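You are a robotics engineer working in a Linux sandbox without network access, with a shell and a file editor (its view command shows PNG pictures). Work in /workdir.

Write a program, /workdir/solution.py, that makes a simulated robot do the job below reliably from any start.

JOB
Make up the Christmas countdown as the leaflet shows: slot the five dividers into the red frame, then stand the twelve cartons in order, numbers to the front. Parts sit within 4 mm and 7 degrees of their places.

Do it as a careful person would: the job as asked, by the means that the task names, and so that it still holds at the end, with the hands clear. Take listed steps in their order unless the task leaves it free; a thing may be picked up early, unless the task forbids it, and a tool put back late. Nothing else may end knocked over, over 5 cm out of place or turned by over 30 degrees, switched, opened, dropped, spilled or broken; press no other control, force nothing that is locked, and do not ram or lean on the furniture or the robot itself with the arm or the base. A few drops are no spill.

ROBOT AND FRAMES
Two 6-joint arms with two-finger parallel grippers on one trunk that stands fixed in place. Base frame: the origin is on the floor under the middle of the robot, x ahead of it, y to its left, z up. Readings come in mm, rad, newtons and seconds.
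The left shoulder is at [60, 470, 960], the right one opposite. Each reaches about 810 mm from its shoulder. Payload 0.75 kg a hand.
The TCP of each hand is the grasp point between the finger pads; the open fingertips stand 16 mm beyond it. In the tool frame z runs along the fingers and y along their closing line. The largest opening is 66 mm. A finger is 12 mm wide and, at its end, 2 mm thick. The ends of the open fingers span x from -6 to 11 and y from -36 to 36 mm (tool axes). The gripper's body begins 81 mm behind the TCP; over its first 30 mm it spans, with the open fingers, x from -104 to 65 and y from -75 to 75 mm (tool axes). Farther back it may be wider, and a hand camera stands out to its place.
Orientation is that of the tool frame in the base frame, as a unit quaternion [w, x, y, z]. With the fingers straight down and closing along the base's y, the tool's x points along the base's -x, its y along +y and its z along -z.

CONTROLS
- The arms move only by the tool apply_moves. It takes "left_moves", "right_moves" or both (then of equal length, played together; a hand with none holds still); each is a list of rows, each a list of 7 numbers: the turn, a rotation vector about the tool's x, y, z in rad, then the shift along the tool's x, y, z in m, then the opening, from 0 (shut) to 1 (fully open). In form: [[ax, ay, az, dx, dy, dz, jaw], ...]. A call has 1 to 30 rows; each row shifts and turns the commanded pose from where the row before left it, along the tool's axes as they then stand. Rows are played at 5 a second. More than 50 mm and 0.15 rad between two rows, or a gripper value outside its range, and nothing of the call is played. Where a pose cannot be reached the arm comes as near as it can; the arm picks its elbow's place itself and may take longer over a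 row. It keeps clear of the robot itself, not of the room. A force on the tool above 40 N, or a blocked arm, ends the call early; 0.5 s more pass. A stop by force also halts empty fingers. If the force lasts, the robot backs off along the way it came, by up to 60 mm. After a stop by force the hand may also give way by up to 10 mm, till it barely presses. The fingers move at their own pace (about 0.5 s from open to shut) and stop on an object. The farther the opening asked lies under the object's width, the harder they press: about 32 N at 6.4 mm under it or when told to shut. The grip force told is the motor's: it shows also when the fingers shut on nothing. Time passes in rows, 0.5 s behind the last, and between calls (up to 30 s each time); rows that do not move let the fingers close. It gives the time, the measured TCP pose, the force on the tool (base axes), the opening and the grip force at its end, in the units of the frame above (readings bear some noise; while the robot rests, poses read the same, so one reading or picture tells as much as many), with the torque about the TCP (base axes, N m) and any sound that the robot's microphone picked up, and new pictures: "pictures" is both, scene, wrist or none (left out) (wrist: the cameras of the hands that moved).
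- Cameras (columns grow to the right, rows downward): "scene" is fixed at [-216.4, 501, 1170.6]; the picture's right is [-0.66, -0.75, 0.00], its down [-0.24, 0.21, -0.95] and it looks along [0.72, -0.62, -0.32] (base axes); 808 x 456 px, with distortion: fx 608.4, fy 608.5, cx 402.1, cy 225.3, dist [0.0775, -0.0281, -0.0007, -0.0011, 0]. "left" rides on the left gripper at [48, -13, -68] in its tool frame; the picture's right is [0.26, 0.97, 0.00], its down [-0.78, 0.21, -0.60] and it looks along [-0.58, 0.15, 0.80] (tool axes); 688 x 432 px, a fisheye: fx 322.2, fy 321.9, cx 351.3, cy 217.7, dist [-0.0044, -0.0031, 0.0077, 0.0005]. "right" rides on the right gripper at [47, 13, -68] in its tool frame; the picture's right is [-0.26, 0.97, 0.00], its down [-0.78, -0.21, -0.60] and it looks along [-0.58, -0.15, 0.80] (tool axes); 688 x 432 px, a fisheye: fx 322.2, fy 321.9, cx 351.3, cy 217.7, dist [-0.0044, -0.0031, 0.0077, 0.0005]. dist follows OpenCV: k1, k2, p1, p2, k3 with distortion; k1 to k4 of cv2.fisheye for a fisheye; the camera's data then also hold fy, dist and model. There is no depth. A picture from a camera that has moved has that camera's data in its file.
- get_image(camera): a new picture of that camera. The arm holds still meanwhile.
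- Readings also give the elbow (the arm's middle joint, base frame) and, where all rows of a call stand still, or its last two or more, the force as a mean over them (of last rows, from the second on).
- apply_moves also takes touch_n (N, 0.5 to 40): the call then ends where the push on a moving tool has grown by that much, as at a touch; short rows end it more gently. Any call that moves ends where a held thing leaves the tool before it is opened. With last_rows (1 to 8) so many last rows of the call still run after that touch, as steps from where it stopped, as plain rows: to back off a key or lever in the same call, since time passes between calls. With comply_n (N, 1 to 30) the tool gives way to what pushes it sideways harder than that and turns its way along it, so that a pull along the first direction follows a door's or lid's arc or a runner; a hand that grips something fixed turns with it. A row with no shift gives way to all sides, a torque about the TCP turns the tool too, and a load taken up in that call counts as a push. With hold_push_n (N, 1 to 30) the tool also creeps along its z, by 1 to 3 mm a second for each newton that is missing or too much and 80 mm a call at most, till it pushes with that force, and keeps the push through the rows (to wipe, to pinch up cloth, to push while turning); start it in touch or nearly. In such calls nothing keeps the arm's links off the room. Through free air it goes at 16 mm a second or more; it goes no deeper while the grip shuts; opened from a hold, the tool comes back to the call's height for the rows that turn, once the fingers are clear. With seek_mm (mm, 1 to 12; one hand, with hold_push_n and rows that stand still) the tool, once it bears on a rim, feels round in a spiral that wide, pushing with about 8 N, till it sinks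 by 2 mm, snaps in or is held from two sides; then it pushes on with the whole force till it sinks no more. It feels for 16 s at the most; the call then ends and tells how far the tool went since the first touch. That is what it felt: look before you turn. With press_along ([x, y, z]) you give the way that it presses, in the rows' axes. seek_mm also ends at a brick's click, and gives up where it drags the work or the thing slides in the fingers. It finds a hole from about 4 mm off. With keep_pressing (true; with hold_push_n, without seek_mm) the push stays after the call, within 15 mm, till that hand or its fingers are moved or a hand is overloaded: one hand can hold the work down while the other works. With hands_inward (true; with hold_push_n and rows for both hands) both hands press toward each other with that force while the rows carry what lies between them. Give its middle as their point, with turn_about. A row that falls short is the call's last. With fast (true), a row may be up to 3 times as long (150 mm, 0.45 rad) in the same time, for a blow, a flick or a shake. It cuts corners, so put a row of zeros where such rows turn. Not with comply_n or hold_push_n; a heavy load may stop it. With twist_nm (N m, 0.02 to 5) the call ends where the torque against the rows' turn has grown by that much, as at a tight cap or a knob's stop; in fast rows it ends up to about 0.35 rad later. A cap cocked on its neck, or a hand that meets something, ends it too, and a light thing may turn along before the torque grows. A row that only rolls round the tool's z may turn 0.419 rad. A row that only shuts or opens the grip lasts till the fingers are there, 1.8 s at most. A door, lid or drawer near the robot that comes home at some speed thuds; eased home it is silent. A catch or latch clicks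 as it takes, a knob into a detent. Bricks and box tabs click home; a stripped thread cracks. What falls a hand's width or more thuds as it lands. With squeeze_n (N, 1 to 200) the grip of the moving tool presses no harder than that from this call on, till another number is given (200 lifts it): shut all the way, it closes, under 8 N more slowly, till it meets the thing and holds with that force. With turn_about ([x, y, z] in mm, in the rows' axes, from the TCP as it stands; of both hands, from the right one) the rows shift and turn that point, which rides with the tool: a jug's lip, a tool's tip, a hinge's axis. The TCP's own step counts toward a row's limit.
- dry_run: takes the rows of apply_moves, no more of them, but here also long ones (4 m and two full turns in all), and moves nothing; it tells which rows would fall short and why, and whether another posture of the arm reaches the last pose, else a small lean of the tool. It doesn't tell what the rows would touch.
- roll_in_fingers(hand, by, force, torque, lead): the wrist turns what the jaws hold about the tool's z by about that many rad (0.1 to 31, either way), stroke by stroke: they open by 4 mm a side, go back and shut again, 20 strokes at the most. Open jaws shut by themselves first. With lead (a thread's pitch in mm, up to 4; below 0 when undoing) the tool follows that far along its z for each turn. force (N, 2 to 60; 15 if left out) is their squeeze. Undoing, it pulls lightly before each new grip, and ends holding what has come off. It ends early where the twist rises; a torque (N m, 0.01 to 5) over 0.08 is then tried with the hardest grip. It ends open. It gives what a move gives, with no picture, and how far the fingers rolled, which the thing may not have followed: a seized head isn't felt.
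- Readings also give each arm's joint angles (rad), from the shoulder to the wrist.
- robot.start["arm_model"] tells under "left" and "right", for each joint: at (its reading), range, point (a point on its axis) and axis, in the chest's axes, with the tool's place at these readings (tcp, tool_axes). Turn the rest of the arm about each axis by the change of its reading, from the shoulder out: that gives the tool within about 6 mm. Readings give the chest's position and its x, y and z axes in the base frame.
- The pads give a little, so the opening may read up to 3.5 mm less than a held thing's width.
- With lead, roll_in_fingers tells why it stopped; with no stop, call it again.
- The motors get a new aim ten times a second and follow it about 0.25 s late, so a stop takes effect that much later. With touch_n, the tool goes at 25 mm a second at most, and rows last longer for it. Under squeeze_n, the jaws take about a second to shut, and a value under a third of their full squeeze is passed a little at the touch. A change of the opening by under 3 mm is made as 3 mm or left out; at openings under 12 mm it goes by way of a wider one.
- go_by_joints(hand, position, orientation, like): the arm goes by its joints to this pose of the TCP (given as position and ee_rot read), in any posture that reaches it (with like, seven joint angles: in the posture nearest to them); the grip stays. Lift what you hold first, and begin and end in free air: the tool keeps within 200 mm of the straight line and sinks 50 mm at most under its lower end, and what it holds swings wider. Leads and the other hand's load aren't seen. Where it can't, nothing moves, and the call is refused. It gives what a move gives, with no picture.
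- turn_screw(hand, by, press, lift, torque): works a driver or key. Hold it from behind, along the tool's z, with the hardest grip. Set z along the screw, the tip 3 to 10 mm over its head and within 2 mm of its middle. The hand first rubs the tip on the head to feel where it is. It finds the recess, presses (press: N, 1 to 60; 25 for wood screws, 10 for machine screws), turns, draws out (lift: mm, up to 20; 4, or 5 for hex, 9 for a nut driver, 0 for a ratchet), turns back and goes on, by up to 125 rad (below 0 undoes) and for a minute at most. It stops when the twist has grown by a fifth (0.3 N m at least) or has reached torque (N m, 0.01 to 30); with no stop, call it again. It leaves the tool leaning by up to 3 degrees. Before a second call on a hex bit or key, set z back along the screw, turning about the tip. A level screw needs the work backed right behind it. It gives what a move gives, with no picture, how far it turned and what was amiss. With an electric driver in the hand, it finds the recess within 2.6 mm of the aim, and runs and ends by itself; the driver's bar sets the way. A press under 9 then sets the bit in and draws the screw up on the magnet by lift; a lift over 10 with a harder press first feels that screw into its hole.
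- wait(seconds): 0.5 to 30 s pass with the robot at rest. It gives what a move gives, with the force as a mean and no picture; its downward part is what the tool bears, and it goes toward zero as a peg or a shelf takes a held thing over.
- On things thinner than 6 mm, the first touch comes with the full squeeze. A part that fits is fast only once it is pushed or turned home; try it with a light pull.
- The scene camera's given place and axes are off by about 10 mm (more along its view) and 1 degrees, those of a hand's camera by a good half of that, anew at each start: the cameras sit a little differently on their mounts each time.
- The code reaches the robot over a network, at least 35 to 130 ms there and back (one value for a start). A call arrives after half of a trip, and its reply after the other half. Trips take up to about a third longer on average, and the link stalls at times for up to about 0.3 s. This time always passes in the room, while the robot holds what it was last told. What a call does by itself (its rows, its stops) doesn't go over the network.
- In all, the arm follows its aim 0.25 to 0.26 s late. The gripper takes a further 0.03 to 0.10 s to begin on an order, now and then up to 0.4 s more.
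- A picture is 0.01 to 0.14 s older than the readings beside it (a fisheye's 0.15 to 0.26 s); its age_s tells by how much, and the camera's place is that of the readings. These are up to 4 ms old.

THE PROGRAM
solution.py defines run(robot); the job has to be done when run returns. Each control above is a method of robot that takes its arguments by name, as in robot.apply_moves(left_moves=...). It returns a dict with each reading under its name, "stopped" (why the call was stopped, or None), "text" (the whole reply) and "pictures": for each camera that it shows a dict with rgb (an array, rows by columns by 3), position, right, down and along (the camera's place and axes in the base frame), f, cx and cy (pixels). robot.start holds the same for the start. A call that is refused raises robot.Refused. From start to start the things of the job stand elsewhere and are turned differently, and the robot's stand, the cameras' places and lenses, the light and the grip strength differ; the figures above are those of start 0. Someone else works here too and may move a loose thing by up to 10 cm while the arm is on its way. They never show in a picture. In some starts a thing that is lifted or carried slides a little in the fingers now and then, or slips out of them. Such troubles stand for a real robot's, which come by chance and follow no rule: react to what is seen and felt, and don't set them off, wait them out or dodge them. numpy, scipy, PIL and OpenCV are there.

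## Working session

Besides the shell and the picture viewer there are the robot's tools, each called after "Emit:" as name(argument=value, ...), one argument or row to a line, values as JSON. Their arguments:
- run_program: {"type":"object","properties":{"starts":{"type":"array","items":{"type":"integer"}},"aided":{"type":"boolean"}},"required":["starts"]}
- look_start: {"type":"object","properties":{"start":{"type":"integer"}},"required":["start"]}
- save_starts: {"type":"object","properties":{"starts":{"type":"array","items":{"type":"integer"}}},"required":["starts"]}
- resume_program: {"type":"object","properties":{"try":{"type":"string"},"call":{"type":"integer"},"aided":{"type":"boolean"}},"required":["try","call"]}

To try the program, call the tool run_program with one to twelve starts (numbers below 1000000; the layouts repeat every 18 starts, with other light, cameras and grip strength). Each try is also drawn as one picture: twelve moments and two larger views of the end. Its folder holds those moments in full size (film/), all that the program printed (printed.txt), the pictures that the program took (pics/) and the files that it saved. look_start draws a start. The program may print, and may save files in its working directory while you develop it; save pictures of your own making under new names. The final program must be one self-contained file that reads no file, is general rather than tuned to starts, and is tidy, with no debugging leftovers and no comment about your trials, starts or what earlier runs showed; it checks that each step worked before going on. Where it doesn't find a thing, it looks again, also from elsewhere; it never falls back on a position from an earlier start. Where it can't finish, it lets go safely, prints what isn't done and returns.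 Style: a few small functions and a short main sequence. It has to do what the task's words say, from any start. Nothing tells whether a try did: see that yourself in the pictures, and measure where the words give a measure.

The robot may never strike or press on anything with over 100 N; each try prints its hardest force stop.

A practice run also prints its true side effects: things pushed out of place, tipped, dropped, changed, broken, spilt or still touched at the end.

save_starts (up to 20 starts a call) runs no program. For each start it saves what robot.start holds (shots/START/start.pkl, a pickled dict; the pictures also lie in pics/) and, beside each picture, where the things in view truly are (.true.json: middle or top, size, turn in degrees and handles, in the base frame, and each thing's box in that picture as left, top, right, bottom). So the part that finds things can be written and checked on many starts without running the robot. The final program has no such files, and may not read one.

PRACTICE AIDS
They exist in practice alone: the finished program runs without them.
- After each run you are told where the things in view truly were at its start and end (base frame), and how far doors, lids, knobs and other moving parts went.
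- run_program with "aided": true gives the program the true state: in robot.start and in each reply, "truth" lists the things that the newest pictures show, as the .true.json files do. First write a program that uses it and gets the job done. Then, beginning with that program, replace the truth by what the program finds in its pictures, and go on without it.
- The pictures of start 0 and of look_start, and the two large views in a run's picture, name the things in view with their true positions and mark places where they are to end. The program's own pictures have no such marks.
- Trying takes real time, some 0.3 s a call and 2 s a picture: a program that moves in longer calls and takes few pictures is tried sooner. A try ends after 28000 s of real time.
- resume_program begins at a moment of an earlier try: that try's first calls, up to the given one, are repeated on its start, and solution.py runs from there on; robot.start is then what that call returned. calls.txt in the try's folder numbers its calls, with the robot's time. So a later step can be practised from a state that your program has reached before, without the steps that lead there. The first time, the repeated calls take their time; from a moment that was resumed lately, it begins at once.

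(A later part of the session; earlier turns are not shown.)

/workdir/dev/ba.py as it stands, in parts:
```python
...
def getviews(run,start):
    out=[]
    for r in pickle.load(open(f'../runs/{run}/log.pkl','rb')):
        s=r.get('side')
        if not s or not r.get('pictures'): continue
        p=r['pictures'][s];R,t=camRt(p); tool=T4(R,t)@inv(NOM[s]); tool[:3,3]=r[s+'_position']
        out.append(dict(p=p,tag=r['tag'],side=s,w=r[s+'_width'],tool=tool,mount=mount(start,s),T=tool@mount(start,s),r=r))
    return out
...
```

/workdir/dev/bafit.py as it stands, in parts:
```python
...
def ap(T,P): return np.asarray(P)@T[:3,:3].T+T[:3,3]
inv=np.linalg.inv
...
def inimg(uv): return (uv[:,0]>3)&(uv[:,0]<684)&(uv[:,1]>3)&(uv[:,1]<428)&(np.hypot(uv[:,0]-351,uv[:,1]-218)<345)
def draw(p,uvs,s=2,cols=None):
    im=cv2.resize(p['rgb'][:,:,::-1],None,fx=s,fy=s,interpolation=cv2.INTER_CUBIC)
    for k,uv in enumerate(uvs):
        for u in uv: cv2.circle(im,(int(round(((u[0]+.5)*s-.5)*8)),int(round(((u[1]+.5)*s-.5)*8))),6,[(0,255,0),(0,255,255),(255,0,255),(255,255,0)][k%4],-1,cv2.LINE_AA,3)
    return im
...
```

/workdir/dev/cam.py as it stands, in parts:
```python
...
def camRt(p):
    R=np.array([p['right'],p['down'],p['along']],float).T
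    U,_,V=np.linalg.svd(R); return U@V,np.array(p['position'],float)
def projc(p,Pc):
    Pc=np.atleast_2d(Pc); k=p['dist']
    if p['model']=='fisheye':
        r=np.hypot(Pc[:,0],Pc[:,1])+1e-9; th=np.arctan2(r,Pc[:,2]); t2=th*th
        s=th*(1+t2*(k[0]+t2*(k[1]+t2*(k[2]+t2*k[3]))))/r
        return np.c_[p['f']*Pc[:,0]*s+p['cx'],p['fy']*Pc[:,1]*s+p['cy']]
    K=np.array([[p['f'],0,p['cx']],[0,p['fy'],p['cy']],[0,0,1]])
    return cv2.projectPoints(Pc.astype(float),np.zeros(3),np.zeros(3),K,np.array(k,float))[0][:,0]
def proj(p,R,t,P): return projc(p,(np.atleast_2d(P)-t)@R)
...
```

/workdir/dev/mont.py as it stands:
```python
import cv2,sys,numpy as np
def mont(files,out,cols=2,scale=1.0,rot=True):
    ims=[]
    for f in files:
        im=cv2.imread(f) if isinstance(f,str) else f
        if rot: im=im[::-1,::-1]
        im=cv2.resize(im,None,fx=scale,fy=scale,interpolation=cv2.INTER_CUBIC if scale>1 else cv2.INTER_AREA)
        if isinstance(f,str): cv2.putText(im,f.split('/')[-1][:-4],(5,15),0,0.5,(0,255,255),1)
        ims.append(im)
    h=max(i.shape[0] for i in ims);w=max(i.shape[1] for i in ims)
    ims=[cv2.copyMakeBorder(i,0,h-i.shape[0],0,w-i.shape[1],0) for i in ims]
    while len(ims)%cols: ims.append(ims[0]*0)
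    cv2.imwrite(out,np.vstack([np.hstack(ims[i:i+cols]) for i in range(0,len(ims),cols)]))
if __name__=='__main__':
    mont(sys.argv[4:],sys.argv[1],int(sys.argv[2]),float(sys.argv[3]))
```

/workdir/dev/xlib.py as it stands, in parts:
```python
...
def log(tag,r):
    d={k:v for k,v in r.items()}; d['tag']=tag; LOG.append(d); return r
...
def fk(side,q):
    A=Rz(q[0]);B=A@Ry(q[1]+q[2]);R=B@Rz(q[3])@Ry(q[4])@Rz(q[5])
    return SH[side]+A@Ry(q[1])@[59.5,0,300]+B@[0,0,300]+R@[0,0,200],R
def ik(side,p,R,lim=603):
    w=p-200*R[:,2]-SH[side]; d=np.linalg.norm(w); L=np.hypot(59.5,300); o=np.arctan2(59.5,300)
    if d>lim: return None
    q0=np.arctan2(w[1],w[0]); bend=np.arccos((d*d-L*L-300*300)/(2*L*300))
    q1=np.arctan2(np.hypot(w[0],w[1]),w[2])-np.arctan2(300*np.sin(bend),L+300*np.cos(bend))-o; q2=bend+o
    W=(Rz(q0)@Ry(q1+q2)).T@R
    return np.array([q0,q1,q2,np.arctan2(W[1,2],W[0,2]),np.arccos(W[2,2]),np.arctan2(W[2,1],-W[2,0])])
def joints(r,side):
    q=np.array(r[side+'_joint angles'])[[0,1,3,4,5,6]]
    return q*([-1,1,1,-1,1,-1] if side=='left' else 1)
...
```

View /workdir/dev/a.png

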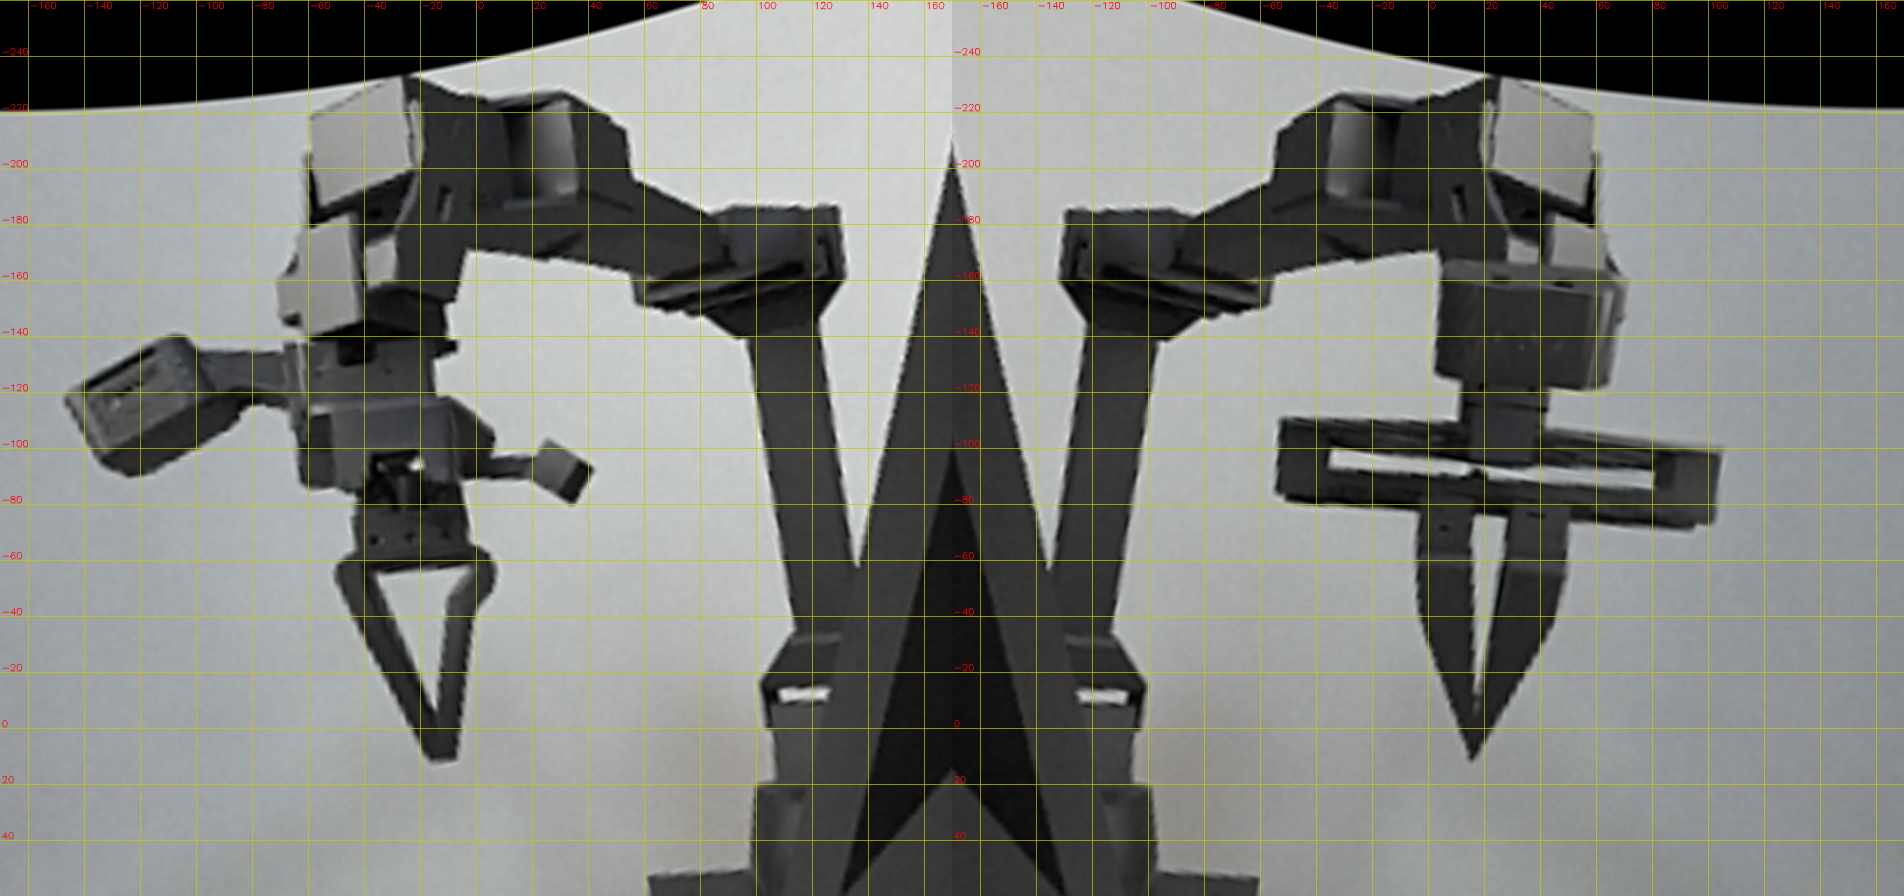

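```bash
cd /workdir/dev
cat > t11.py <<'E'
from ba import *
views=[v for v in getviews('005_start9',9) if v['tag'] in('frame','side')]
for v,T in zip(views,pickle.load(open('ba_T.pkl','rb'))): v['T']=T
sel=[]
for i,v in enumerate(views):
    a=inimg(projc(v['p'],ap(inv(v['T']),np.array([[700,80,860.],[190,80,830]]))))
    print(i,v['side'],v['tag'],v['T'][:3,3].round(),v['T'][:3,2].round(1),a)
E
python t11.py | tail -72
```

```text
2 right frame [462.  36. 911.] [ 1.  -0.  -0.3] [ True False]
3 right frame [452. -15. 901.] [ 0.4  0.8 -0.5] [ True False]
4 right frame [413.  23. 911.] [ 0.4  0.8 -0.5] [ True False]
5 right frame [427. -23. 896.] [ 0.5  0.7 -0.6] [ True False]
6 right frame [470. -41. 903.] [ 0.3  0.8 -0.4] [ True False]
7 right frame [457. -46. 910.] [ 0.   0.8 -0.6] [ True False]
8 right frame [454.  27. 952.] [ 0.1 -0.  -1. ] [False False]
9 right frame [431.   9. 934.] [ 0.6  0.7 -0.4] [ True False]
10 right frame [519. -58. 912.] [ 0.3  0.8 -0.5] [ True False]
11 right frame [446.  -3. 895.] [ 0.3  0.9 -0.5] [ True False]
12 right frame [438.   7. 924.] [ 0.9  0.1 -0.5] [ True False]
13 right frame [510.  62. 950.] [ 0.2 -0.2 -1. ] [ True False]
14 right frame [387.  32. 900.] [ 0.9  0.  -0.4] [ True False]
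15 right frame [493. -58. 896.] [ 0.3  0.9 -0.3] [ True False]
16 right frame [474.  48. 974.] [ 0.2 -0.4 -0.9] [ True False]
17 right frame [450. -45. 908.] [ 0.2  0.8 -0.5] [ True False]
18 right frame [475. -10. 908.] [ 0.1  0.9 -0.3] [False False]
19 right frame [433. -13. 920.] [ 0.7  0.4 -0.6] [ True False]
20 right frame [388.  36. 913.] [ 0.9  0.  -0.4] [ True False]
21 right frame [479. -56. 915.] [ 0.   0.9 -0.4] [ True False]
22 right frame [470.  71. 939.] [ 0.4 -0.4 -0.8] [ True False]
23 right frame [441.   6. 911.] [ 0.2  0.9 -0.3] [ True False]
24 right frame [431.  -6. 941.] [ 0.4  0.7 -0.6] [ True False]
25 right frame [465.  -2. 932.] [ 0.6  0.3 -0.7] [ True False]
26 right frame [450. -30. 904.] [ 0.6  0.6 -0.5] [ True False]
27 right frame [465. -37. 877.] [ 0.3  0.9 -0.4] [ True False]
28 right frame [464.  69. 941.] [ 0.4 -0.4 -0.8] [False False]
29 right frame [475.   5. 905.] [ 0.8  0.2 -0.5] [ True False]
30 left frame [431.  22. 951.] [ 0.8  0.1 -0.6] [ True False]
31 left frame [480. 149. 938.] [ 0.2 -0.6 -0.8] [ True False]
32 left frame [461.  60. 929.] [ 0.6 -0.1 -0.8] [ True False]
33 left frame [454.   4. 946.] [ 0.1  0.5 -0.8] [ True False]
34 left frame [445.  91. 963.] [ 0.3 -0.6 -0.8] [ True False]
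35 left frame [500. 140. 912.] [ 0.7 -0.3 -0.7] [ True False]
36 left frame [465.  17. 949.] [-0.1  0.4 -0.9] [False  True]
37 left frame [503.  95. 928.] [ 0.6 -0.5 -0.6] [ True False]
38 left frame [548. 100. 922.] [-0.   0.6 -0.8] [False False]
39 left frame [510.  14. 954.] [-0.1  0.2 -1. ] [False  True]
40 left frame [484.  77. 952.] [-0.1  0.5 -0.9] [False False]
41 left frame [471.  82. 932.] [ 0.6  0.2 -0.7] [ True False]
42 left frame [440.  73. 919.] [ 0.6 -0.5 -0.7] [ True False]
43 left frame [408.  99. 924.] [ 0.8  0.1 -0.6] [ True False]
44 left frame [451.  83. 950.] [ 0.7  0.1 -0.7] [ True False]
45 left frame [446. 142. 904.] [ 0.4 -0.7 -0.6] [ True False]
46 left frame [454. 103. 933.] [ 0.3 -0.6 -0.8] [ True False]
47 left frame [437. 187. 910.] [ 0.5 -0.5 -0.7] [ True False]
48 left frame [478. 103. 935.] [ 0.3 -0.6 -0.8] [ True False]
49 left frame [493. 112. 928.] [ 0.6 -0.6 -0.6] [ True False]
50 left frame [479. 159. 926.] [ 0.6 -0.6 -0.6] [ True False]
51 left frame [465.   9. 966.] [ 0.1  0.6 -0.8] [ True False]
52 left frame [437.  47. 935.] [ 0.7  0.1 -0.7] [ True False]
53 left frame [450.  13. 941.] [ 0.2  0.5 -0.9] [ True False]
54 left frame [499.  85. 949.] [ 0.3  0.6 -0.7] [False False]
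55 left frame [517. 114. 942.] [-0.1  0.5 -0.8] [False False]
56 left frame [515.  38. 976.] [-0.   0.4 -0.9] [ True False]
57 left frame [496.  -3. 963.] [-0.   0.6 -0.8] [ True  True]
58 left frame [479.  42. 935.] [-0.2  0.6 -0.8] [False  True]
59 left frame [491.   8. 922.] [ 0.3  0.4 -0.9] [ True False]
60 right side [ 232. -133.  882.] [ 0.8 -0.1 -0.5] [ True False]
61 right side [ 270. -175.  839.] [ 0.9 -0.1 -0.4] [ True False]
62 right side [267. -97. 837.] [ 0.9 -0.1 -0.4] [ True False]
63 right side [ 280. -137.  938.] [ 0.6 -0.1 -0.8] [ True False]
64 right side [262.   9. 946.] [ 0.6 -0.1 -0.8] [False False]
65 right side [238.  11. 844.] [ 0.9 -0.1 -0.5] [ True False]
66 right side [238.  46. 840.] [ 0.9 -0.1 -0.5] [ True False]
67 right side [283.  48. 947.] [ 0.6 -0.1 -0.8] [False False]
68 right side [363.   9. 853.] [ 0.9 -0.1 -0.4] [ True False]
69 right side [352.  48. 864.] [ 0.9 -0.1 -0.4] [ True False]
70 right side [344.  33. 922.] [ 0.9 -0.1 -0.4] [ True False]
71 right side [ 403. -212.  958.] [ 0.6 -0.1 -0.8] [ True False]
72 right side [ 418. -212.  905.] [ 0.6 -0.1 -0.8] [False False]
73 right side [ 394. -210.  869.] [ 0.9 -0.1 -0.4] [ True False]
```

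```bash
cd /workdir/dev && cat > t11.py <<'E'
from ba import *
views=[v for v in getviews('005_start9',9) if v['tag'] in('frame','side')]
for v,T in zip(views,pickle.load(open('ba_T.pkl','rb'))): v['T']=T
def line(a,b): return np.linspace(a,b,60)
hyp=[np.vstack([line([643,-100,746],[643,260,746]),line([643,-100,746],[723,-100,966]),line([643,260,746],[723,260,966]),line([723,-100,966],[723,260,966])]),
 line([190,-200,830],[190,400,830]),line([230,-200,746],[230,400,746])]
mont([draw(views[k]['p'],[projc(views[k]['p'],ap(inv(views[k]['T']),h)) for h in hyp],1.3) for k in (14,15,58,57,60,18)],'a.png',2,1)
E
python t11.py | tail -1
```

```text
right [ 47.83  12.71 -67.09] [-0.4478, -0.5825, 1.7594]
```

View /workdir/dev/a.png

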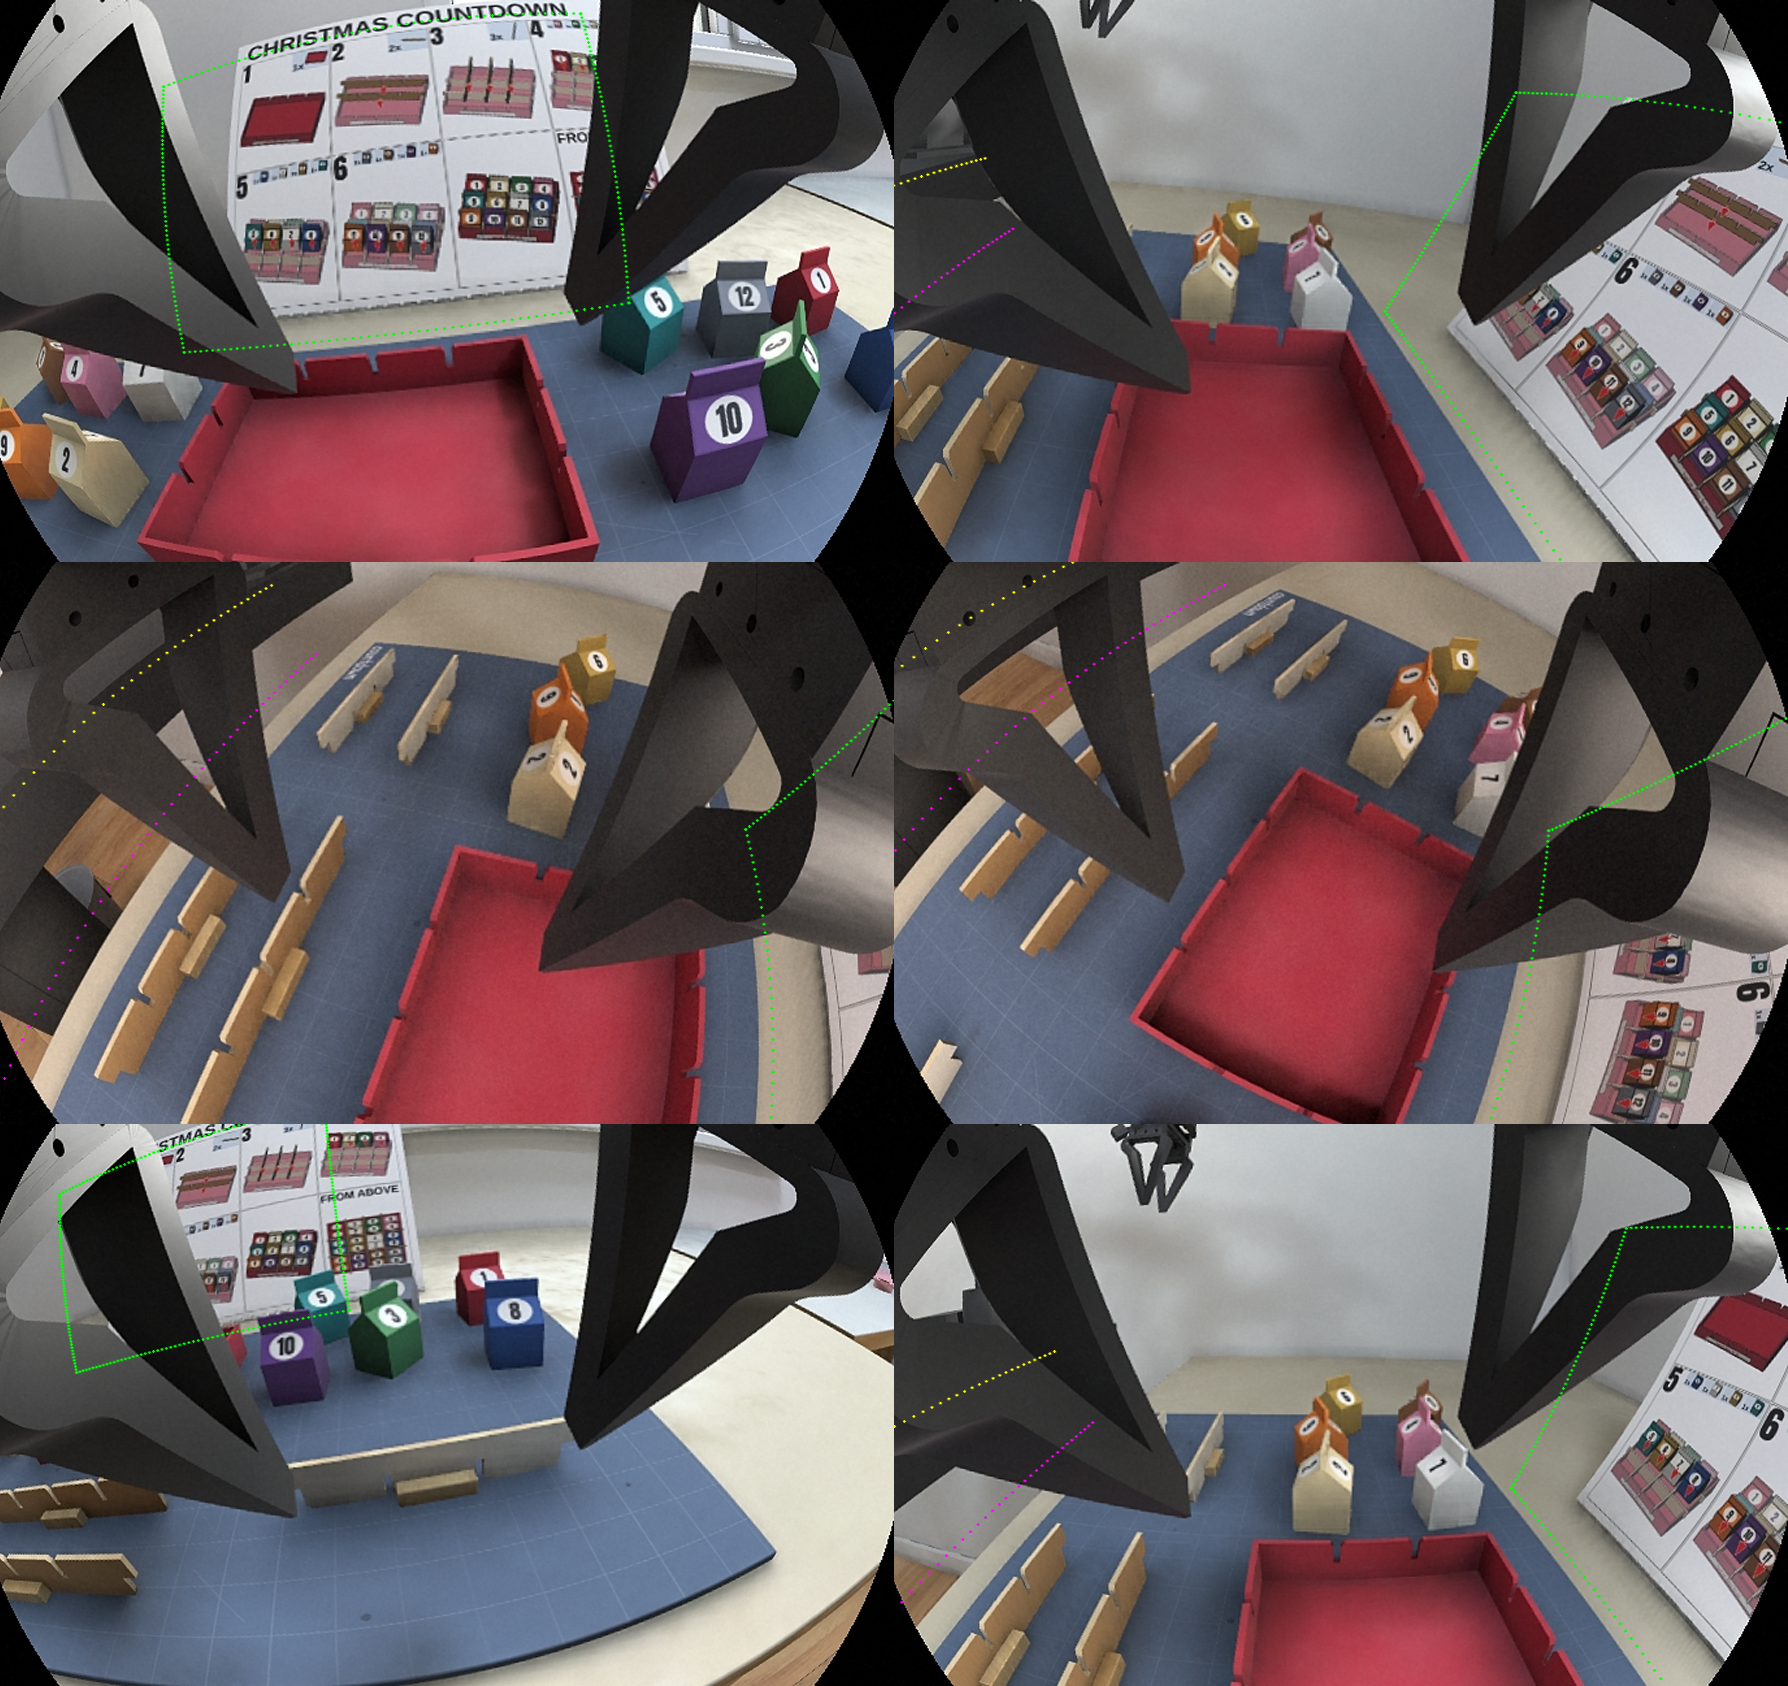

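```bash
cd /workdir/dev && cat > t12.py <<'E'
from bafit import *
from mont import mont
F={0:(563,-20),1:(513,-20),2:(463,-70),3:(463,80),4:(563,80),5:(463,-70),6:(563,80),7:(563,80),8:(513,-20),9:(513,80),10:(463,-20),11:(463,-20),12:(463,80),13:(463,-70),14:(563,30),15:(513,-70),16:(513,30),17:(563,30)}
def line(a,b): return np.linspace(a,b,50)
ims=[]
for s in (0,2,3,4,9,10,13,14,15):
    d=pickle.load(open(f'../shots/{s}/start.pkl','rb'));p=d['pictures']['scene'];R,t=camRt(p);x,y=F[s]
    hyp=[np.vstack([line([x+165,y-250,746],[x+165,y+250,746])]),line([170,-300,833],[170,300,833])]
    ims.append(draw(p,[proj(p,R,t,h) for h in hyp],.8))
mont(ims,'a.png',3,1,False)
E
python t12.py
```

```text
(no output)
```

View /workdir/dev/a.png

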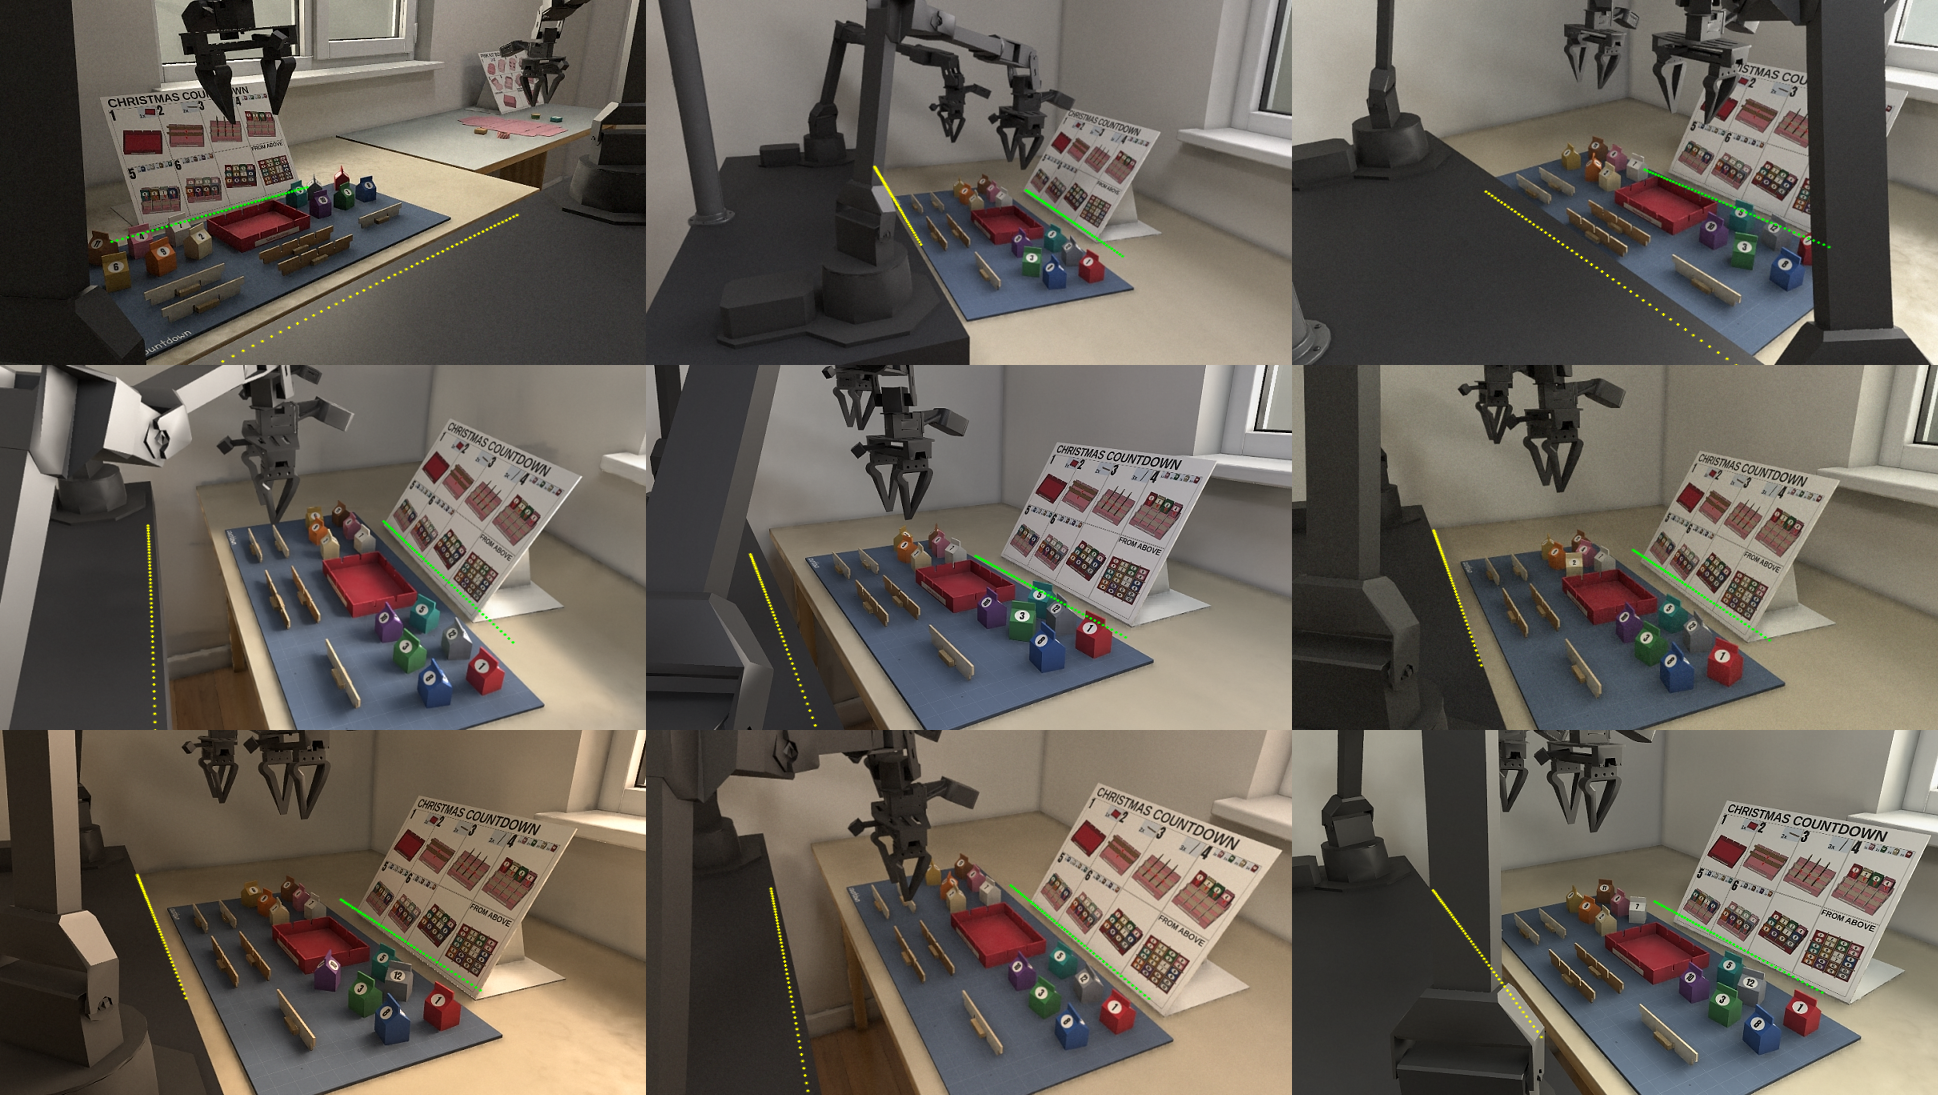

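```bash
cd /workdir/dev && cat > t13.py <<'E'
from xlib import *
import pickle
for s in range(18):
    d=pickle.load(open(f'../shots/{s}/start.pkl','rb')); print(s,d['chest position'],np.round(d['chest axes'],3).tolist(),end='; ')
print(); print(d.keys()); print(d['arm_model'])
L=pickle.load(open('../runs/006_start9/log.pkl','rb'))
for side in ('right','left'):
    Q=np.array([r[side+'_joint angles'] for r in L if r.get('side')==side])
    for k in (0,1,3,4,5,6):
        st=np.linspace(.0012,.004,8000); a=np.abs(np.exp(2j*np.pi*Q[:,k][:,None]/st).mean(0)); print(side,k,st[a.argmax()].round(6),a.max().round(2))
    e=np.array([fk(side,joints(r,side))[0]-r[side+'_position'] for r in L if r.get('side')==side]);print(e.mean(0),e.std(0))
side='right'
R=[r for r in L if r.get('side')==side and r['tag'] in('far','near')]
for i in range(1,30):
    r=R[i];qc=ik(side,*r['cmd'],607);d=qc-ik(side,*R[i-1]['cmd'],607)
    print(r['tag'].ljust(5),np.sign(d).astype(int),((joints(r,side)-qc)*1000).round(),qc.round(1))
E
python t13.py
```

```text
0 [0.0, -0.2, 960.0] [[1.0, 0.0, 0.0], [0.0, 1.0, 0.0], [0.0, 0.0, 1.0]]; 1 [-0.1, 0.1, 960.1] [[1.0, 0.0, 0.0], [0.0, 1.0, 0.0], [0.0, 0.0, 1.0]]; 2 [-0.1, -0.0, 960.1] [[1.0, 0.0, 0.0], [0.0, 1.0, 0.0], [0.0, 0.0, 1.0]]; 3 [0.2, -0.2, 960.1] [[1.0, 0.0, 0.0], [0.0, 1.0, 0.0], [0.0, 0.0, 1.0]]; 4 [-0.1, -0.1, 960.0] [[1.0, 0.0, 0.0], [-0.0, 1.0, 0.0], [0.0, 0.0, 1.0]]; 5 [0.1, -0.0, 960.0] [[1.0, 0.0, 0.0], [0.0, 1.0, 0.0], [0.0, 0.0, 1.0]]; 6 [-0.0, 0.1, 959.8] [[1.0, 0.0, 0.0], [0.0, 1.0, 0.0], [0.0, 0.0, 1.0]]; 7 [0.0, -0.0, 959.9] [[1.0, 0.0, 0.0], [-0.0, 1.0, 0.0], [0.0, 0.0, 1.0]]; 8 [0.2, 0.1, 960.0] [[1.0, 0.0, 0.0], [0.0, 1.0, 0.0], [0.0, 0.0, 1.0]]; 9 [0.1, -0.0, 960.0] [[1.0, 0.0, 0.0], [0.0, 1.0, 0.0], [0.0, 0.0, 1.0]]; 10 [0.0, -0.1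, 960.2] [[1.0, 0.0, 0.0], [-0.0, 1.0, 0.0], [0.0, 0.0, 1.0]]; 11 [0.1, 0.0, 960.0] [[1.0, 0.0, 0.0], [0.0, 1.0, 0.0], [0.0, 0.0, 1.0]]; 12 [0.1, 0.0, 960.1] [[1.0, 0.0, 0.0], [0.0, 1.0, 0.0], [0.0, 0.0, 1.0]]; 13 [0.0, 0.1, 959.9] [[1.0, 0.0, 0.0], [0.0, 1.0, 0.0], [0.0, 0.0, 1.0]]; 14 [-0.0, 0.0, 960.0] [[1.0, 0.0, 0.0], [-0.0, 1.0, 0.0], [0.0, 0.0, 1.0]]; 15 [-0.1, -0.0, 960.1] [[1.0, 0.0, 0.0], [0.0, 1.0, 0.0], [0.0, 0.0, 1.0]]; 16 [-0.2, -0.0, 960.0] [[1.0, 0.0, 0.0], [0.0, 1.0, 0.0], [0.0, 0.0, 1.0]]; 17 [-0.1, 0.0, 960.1] [[1.0, 0.0, 0.0], [0.0, 1.0, 0.0], [0.0, 0.0, 1.0]]; 
dict_keys(['stopped', 'text', 'time', 'left_position', 'left_ee_rot', 'left_wrist_force', 'left_moment', 'left_width', 'left_grasp_force', 'left_joint angles', 'left_elbow', 'right_position', 'right_ee_rot', 'right_wrist_force', 'right_moment', 'right_width', 'right_grasp_force', 'right_joint angles', 'right_elbow', 'chest position', 'chest axes', 'pictures', 'arm_model'])
{'left': {'at': [0.68888, 0.05079, 0.0, 1.6242, -0.00105, 1.48126, 0.68626], 'range': [[-3.05433, 3.05433], [-1.81514, 1.22173], [0.0, 0.0], [0.03491, 3.10669], [-3.05433, 3.05433], [-1.8326, 2.19911], [-3.05433, 3.05433]], 'point': [[60.0, 470.0, -48.1], [60.0, 470.0, 0.0], [60.0, 470.0, 0.0], [117.7, 422.5, 296.6], [271.2, 296.1, 275.8], [348.0, 232.9, 265.4], [346.9, 233.9, 160.7]], 'axis': [[0.0, 0.0, -1.0], [0.6357, 0.772, 0.0], [0.0, 0.0, 0.0], [0.6357, 0.772, 0.0], [-0.7678, 0.6322, 0.1039], [0.6357, 0.7719, 0.001], [0.0107, -0.0101, 0.9999]], 'slides': [False, False, False, False, False, False, False], 'tcp': [345.9, 234.9, 65.7], 'tool_axes': [[-1.0, 0.0018, 0.0099], [0.0019, 0.9999, 0.01], [-0.0099, 0.0101, -0.9999]]}, 'right': {'at': [-0.63268, 0.03613, 0.0, 1.66627, -0.00052, 1.46765, -0.63041], 'range': [[-3.05433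, 3.05433], [-1.81514, 1.22173], [0.0, 0.0], [0.03491, 3.10669], [-3.05433, 3.05433], [-1.8326, 2.19911], [-3.05433, 3.05433]], 'point': [[60.0, -470.0, -48.0], [60.0, -470.0, 0.0], [60.0, -470.0, 0.0], [116.7, -511.6, 297.7], [276.6, -628.9, 271.4], [356.6, -687.5, 258.3], [354.1, -685.8, 153.6]], 'axis': [[0.0, 0.0, 1.0], [0.5914, 0.8064, 0.0], [0.0, 0.0, 0.0], [0.5914, 0.8064, 0.0], [0.7994, -0.5863, -0.1312], [0.5913, 0.8064, -0.0005], [-0.0232, 0.0164, -0.9996]], 'slides': [False, False, False, False, False, False, False], 'tcp': [352.0, -684.2, 58.6], 'tool_axes': [[-0.9997, 0.0029, 0.0225], [0.0033, 0.9999, 0.0163], [-0.0224, 0.0164, -0.9996]]}}
right 0 0.002341 0.57
right 1 0.002342 0.54
right 3 0.002342 0.57
right 4 0.001745 0.54
right 5 0.002341 0.59
right 6 0.002342 0.56
[-0.05  0.05 -0.2 ] [0.31 0.31 0.38]
left 0 0.00234 0.64
left 1 0.002342 0.62
left 3 0.001745 0.5
left 4 0.001745 0.52
left 5 0.002342 0.61
left 6 0.001745 0.57
[-0.01 -0.03 -0.26] [0.27 0.33 0.35]
near  [ 1 -1 -1  1  1 -1] [-5. 36.  4. -3.  9.  3.] [ 0.7  0.4  1.5  0.1  1.2 -1.1]
far   [-1  1 -1 -1 -1  1] [ -0.  11.   9.   5.  10. -10.] [ 0.7  0.6  1.2 -0.1  0.9  0.7]
near  [ 1 -1 -1 -1  1 -1] [-2. 33. 14.  3.  2. -1.] [ 0.7  0.6  1.2 -0.1  0.9  0.6]
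far   [-1 -1  1  1  1 -1] [-0. 35. -2. -6. -1.  1.] [ 0.2  0.5  1.3  0.1  1.1 -1.5]
near  [-1 -1  1  1 -1  1] [ 3. 35. -3. -4.  5. -3.] [ 0.2  0.5  1.4  0.1  1.1 -1.5]
far   [ 1 -1  1 -1 -1  1] [ -5.  30.  -2.   8.   4. -13.] [ 0.5  0.3  1.8 -0.2  0.7  0.5]
near  [ 1  1 -1 -1  1  1] [-1.  6. 12.  1.  4.  2.] [ 0.5  0.3  1.8 -0.3  0.8  0.5]
far   [ 1  1 -1  1  1  1] [-2.  8. 12. -8.  4.  2.] [0.6 0.6 1.3 0.4 1.  2.2]
near  [-1  1  1  1  1  1] [-1.  5.  5. -1. -7. -9.] [0.6 0.6 1.3 0.4 1.  2.2]
far   [ 1  1 -1 -1 -1 -1] [-5. 11.  4.  1. 16.  5.] [0.6 0.6 1.2 0.4 0.8 2.1]
near  [-1 -1 -1 -1 -1  1] [-0. 34. 18.  0.  5. -2.] [0.6 0.6 1.2 0.4 0.8 2.1]
far   [ 1 -1  1 -1 -1  1] [ -5.  23.  -5.  10.   2. -10.] [ 0.8 -0.   2.2 -0.2  0.7  2.4]
near  [ 1 -1  1  1 -1 -1] [-7. 23. -5.  6.  6. -4.] [ 0.8 -0.   2.2 -0.2  0.7  2.4]
far   [-1  1 -1  1  1 -1] [ 0.  9. 13. -2. -2. -1.] [0.6 0.2 1.9 0.7 0.9 0.1]
near  [ 1 -1  1  1  1 -1] [ 1. 26. -3. -9. -5.  9.] [0.6 0.2 2.  0.7 0.9 0. ]
far   [ 1  1 -1 -1  1 -1] [-2.  8. 14. -1. -4.  6.] [ 0.6  0.6  1.3  0.6  1.  -1.4]
near  [ 1  1 -1  1  1 -1] [  0.  10.   7. -12.   6.   6.] [ 0.6  0.7  1.3  0.6  1.  -1.4]
far   [-1 -1  1 -1 -1  1] [ 1. 30. -8.  6. 11. -5.] [ 0.6  0.3  1.8 -0.   0.9  0.5]
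near  [ 1 -1  1 -1  1 -1] [-2. 29. -5.  1.  7.  1.] [ 0.6  0.2  1.9 -0.   1.   0.4]
far   [-1  1 -1  1 -1 -1] [ 3.  4. 14. -8.  7. 11.] [ 0.5  0.4  1.7  0.1  0.6 -1. ]
near  [-1  1  1 -1  1 -1] [-1.  5. -2.  3.  1.  1.] [ 0.5  0.4  1.8  0.   0.6 -1. ]
far   [ 1  1 -1 -1  1  1] [-3. 14.  4.  3.  5. -7.] [ 0.7  0.9  0.7 -0.2  1.2  2.4]
near  [-1 -1  1 -1  1  1] [ -0.  45. -12.   9.   4.  -7.] [ 0.7  0.9  0.8 -0.2  1.2  2.4]
far   [-1 -1  1  1 -1 -1] [ 2. 39. -9. -1. 11.  1.] [0.6 0.5 1.4 0.  1.  0.8]
near  [ 1 -1  1  1  1  1] [-3. 39. -7.  0.  0. -8.] [0.6 0.5 1.5 0.  1.  0.8]
far   [ 1 -1  1 -1  1 -1] [ 2. 36. -4.  1.  2.  6.] [ 0.9  0.4  1.5 -0.2  1.  -0.5]
near  [ 1 -1  1  1 -1  1] [ -1.  39. -12.  -0.  14. -11.] [ 1.   0.4  1.6 -0.2  1.  -0.5]
far   [-1  1 -1  1 -1  1] [ 2. 11.  6. -7.  9. -2.] [0.3 0.5 1.6 0.5 0.7 1.5]
near  [ 1  1 -1 -1 -1  1] [-3.  8. 13.  7.  4. -6.] [0.3 0.5 1.5 0.5 0.7 1.5]
```

```bash
cd /workdir/dev && python t8.py | grep -v stair; python - <<'E'
import pickle,numpy as np
np.set_printoptions(precision=2,suppress=True,linewidth=160)
print(pickle.load(open('shape.pkl','rb'))[0] if isinstance(pickle.load(open('shape.pkl','rb')),tuple) else pickle.load(open('shape.pkl','rb')))
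V,M=pickle.load(open('fing.pkl','rb'));print(V)
for s in('left','right'):
    m=np.array([M[(k,s)] for k in range(18)]);print(s,m.mean(0),m.std(0))
E
```

```text
right 105
['off', 'shift'] [0.09 0.09 0.08] [0.44 0.54 0.61]
    [  4.3  -3.9   7.5 -16.8 -15.2 -62.8  -1.1   1.   -1.1]
['off', 'shift', 'tool'] [0.05 0.07 0.07] [0.26 0.32 0.52]
    [  4.5  -2.4   8.7 -17.2 -16.6 -31.4  -1.    0.6  -0.5   1.1  -2.3 -31.4  -1.    0.2  -0.4]
['off', 'shift', 'tool', 'grav'] [0.05 0.07 0.06] [0.27 0.27 0.52]
    [  4.3  -4.7  12.1 -17.2 -15.  -31.4  -1.1   0.7  -0.7   0.9  -2.3 -31.4  -1.1   0.2  -0.6   1.6  -6.2   2.1 -25.6]
['off', 'shift', 'tool', 'grav', 'back'] [0.05 0.07 0.06] [0.27 0.26 0.49]
    [  4.2  -5.1  13.2 -17.2 -15.  -31.5  -1.2   0.8  -0.8   0.8  -2.2 -31.5  -1.1   0.2  -0.7   1.7  -7.3   0.5 -26.2  -0.1  -0.2  -0.5  -0.2  -0.3  -0.3]
['off', 'shift', 'tool', 'grav', 'back', 'gain', 'base'] [0.04 0.05 0.05] [0.22 0.2  0.25]
    [  4.5   2.4  13.5 -12.8 -16.8 -31.1  -0.8  -0.    0.2  -0.4  -2.1 -31.1  -0.9   0.3  -0.2   3.3  -9.3   1.3  -9.6  -0.   -0.2  -0.4  -0.2  -0.2  -0.2   1.
  -2.   -0.4  -0.3   0.2   0.2   1.   -8.9]
left 91
['off', 'shift'] [0.11 0.08 0.06] [0.4  0.52 0.51]
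    [  3.2 -12.5  11.8   0.7  25.3 -24.7   5.3  -2.3  -4.1]
['off', 'shift', 'tool'] [0.05 0.05 0.06] [0.3  0.23 0.41]
    [  5.1  -1.4   2.    1.7  24.5 -11.6   3.1  -2.   -1.2   1.   -1.9 -11.6  -1.1   0.3  -0.2]
['off', 'shift', 'tool', 'grav'] [0.04 0.04 0.06] [0.27 0.24 0.38]
    [  4.5  13.3 -22.    2.4  24.  -11.9   2.8  -1.5  -0.3   1.2  -1.5 -11.9  -1.    0.3  -0.2  -6.2  27.3 -15.7   4.3]
['off', 'shift', 'tool', 'grav', 'back'] [0.04 0.04 0.06] [0.25 0.24 0.37]
    [  4.5  13.7 -16.7   2.3  23.7 -11.9   2.8  -1.5  -0.3   1.2  -1.5 -11.9  -1.    0.3  -0.3  -6.3  20.3 -15.9  12.2  -0.1  -0.   -0.4  -0.1  -0.   -0.1]
['off', 'shift', 'tool', 'grav', 'back', 'gain', 'base'] [0.03 0.03 0.05] [0.21 0.21 0.3 ]
    [  3.   11.9  -7.2  -1.2  24.  -12.6   3.3  -0.2   0.1   1.3  -1.6 -12.6  -1.    0.2   0.1  -3.8   2.2  -9.6  15.6  -0.1  -0.1  -0.4  -0.1  -0.   -0.    0.7
   2.8   1.5  -0.2   0.5  -0.4   1.2  -5.4]
{'fx': np.float64(64.75629846552668), 'fy': np.float64(85.78583065332771), 'fh': np.float64(28.89442504990106), 'ft': np.float64(3.14314115776309), 'ff': np.float64(2.83310088854535), 'px': np.float64(42.11106706910573), 'py': np.float64(42.09319424163646), 'nw': np.float64(3.804341942227379), 'nd': np.float64(13.116520508345143), 'ch': np.float64(1.622156072165027), 'chz': np.float64(2.7111010927376364), 'lL': 90, 'lB': np.float64(81.99375702097511), 'lH': 26, 'lS': np.float64(13.237975680749674), 'ld': np.float64(13.499415964187216), 'sL': 69, 'sB': np.float64(60.928989305284084), 'sH': 26, 'sS': np.float64(13.222965936019428), 'sd': np.float64(13.174078475677707), 'dt': np.float64(3.1397011741012393), 'sw': np.float64(3.7504230228353124), 'dch': np.float64(1.6440391042388214), 'dchz': np.float64(2.7542005519082227), 'ssw': np.float64(3.7191867189282224), 'sch':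 0.5, 'schz': 1, 'sg': np.float64(2.074053076002318), 'so': np.float64(9.609779672231667), 'sh': np.float64(8.420759116304744), 'sl': np.float64(17.841965086767665), 'cw': np.float64(18.02032492436074), 'cl': np.float64(18.125390454319692), 'ce': np.float64(31.929505068019267), 'cr': np.float64(45.87195852393335), 'ct': np.float64(1.4791085612628603), 'cH': 58, 'cf': np.float64(17.872739676364084), 'cc': np.float64(10.985204518697344), 'cR': np.float64(10.740990376851455)}
[[ -0.61  -0.05  16.  ]
 [  9.32  -0.05  15.98]
 [-25.8    6.97 -53.  ]
 [  9.2    2.05  16.  ]
 [ 20.79  27.25 -42.  ]]
left [-0.   -0.    0.   -0.14 -0.26 -1.58] [0.   0.01 0.   4.83 3.36 6.52]
right [-0.    0.   -0.01  0.1  -1.15  0.45] [0.   0.01 0.01 3.82 4.19 4.69]
```

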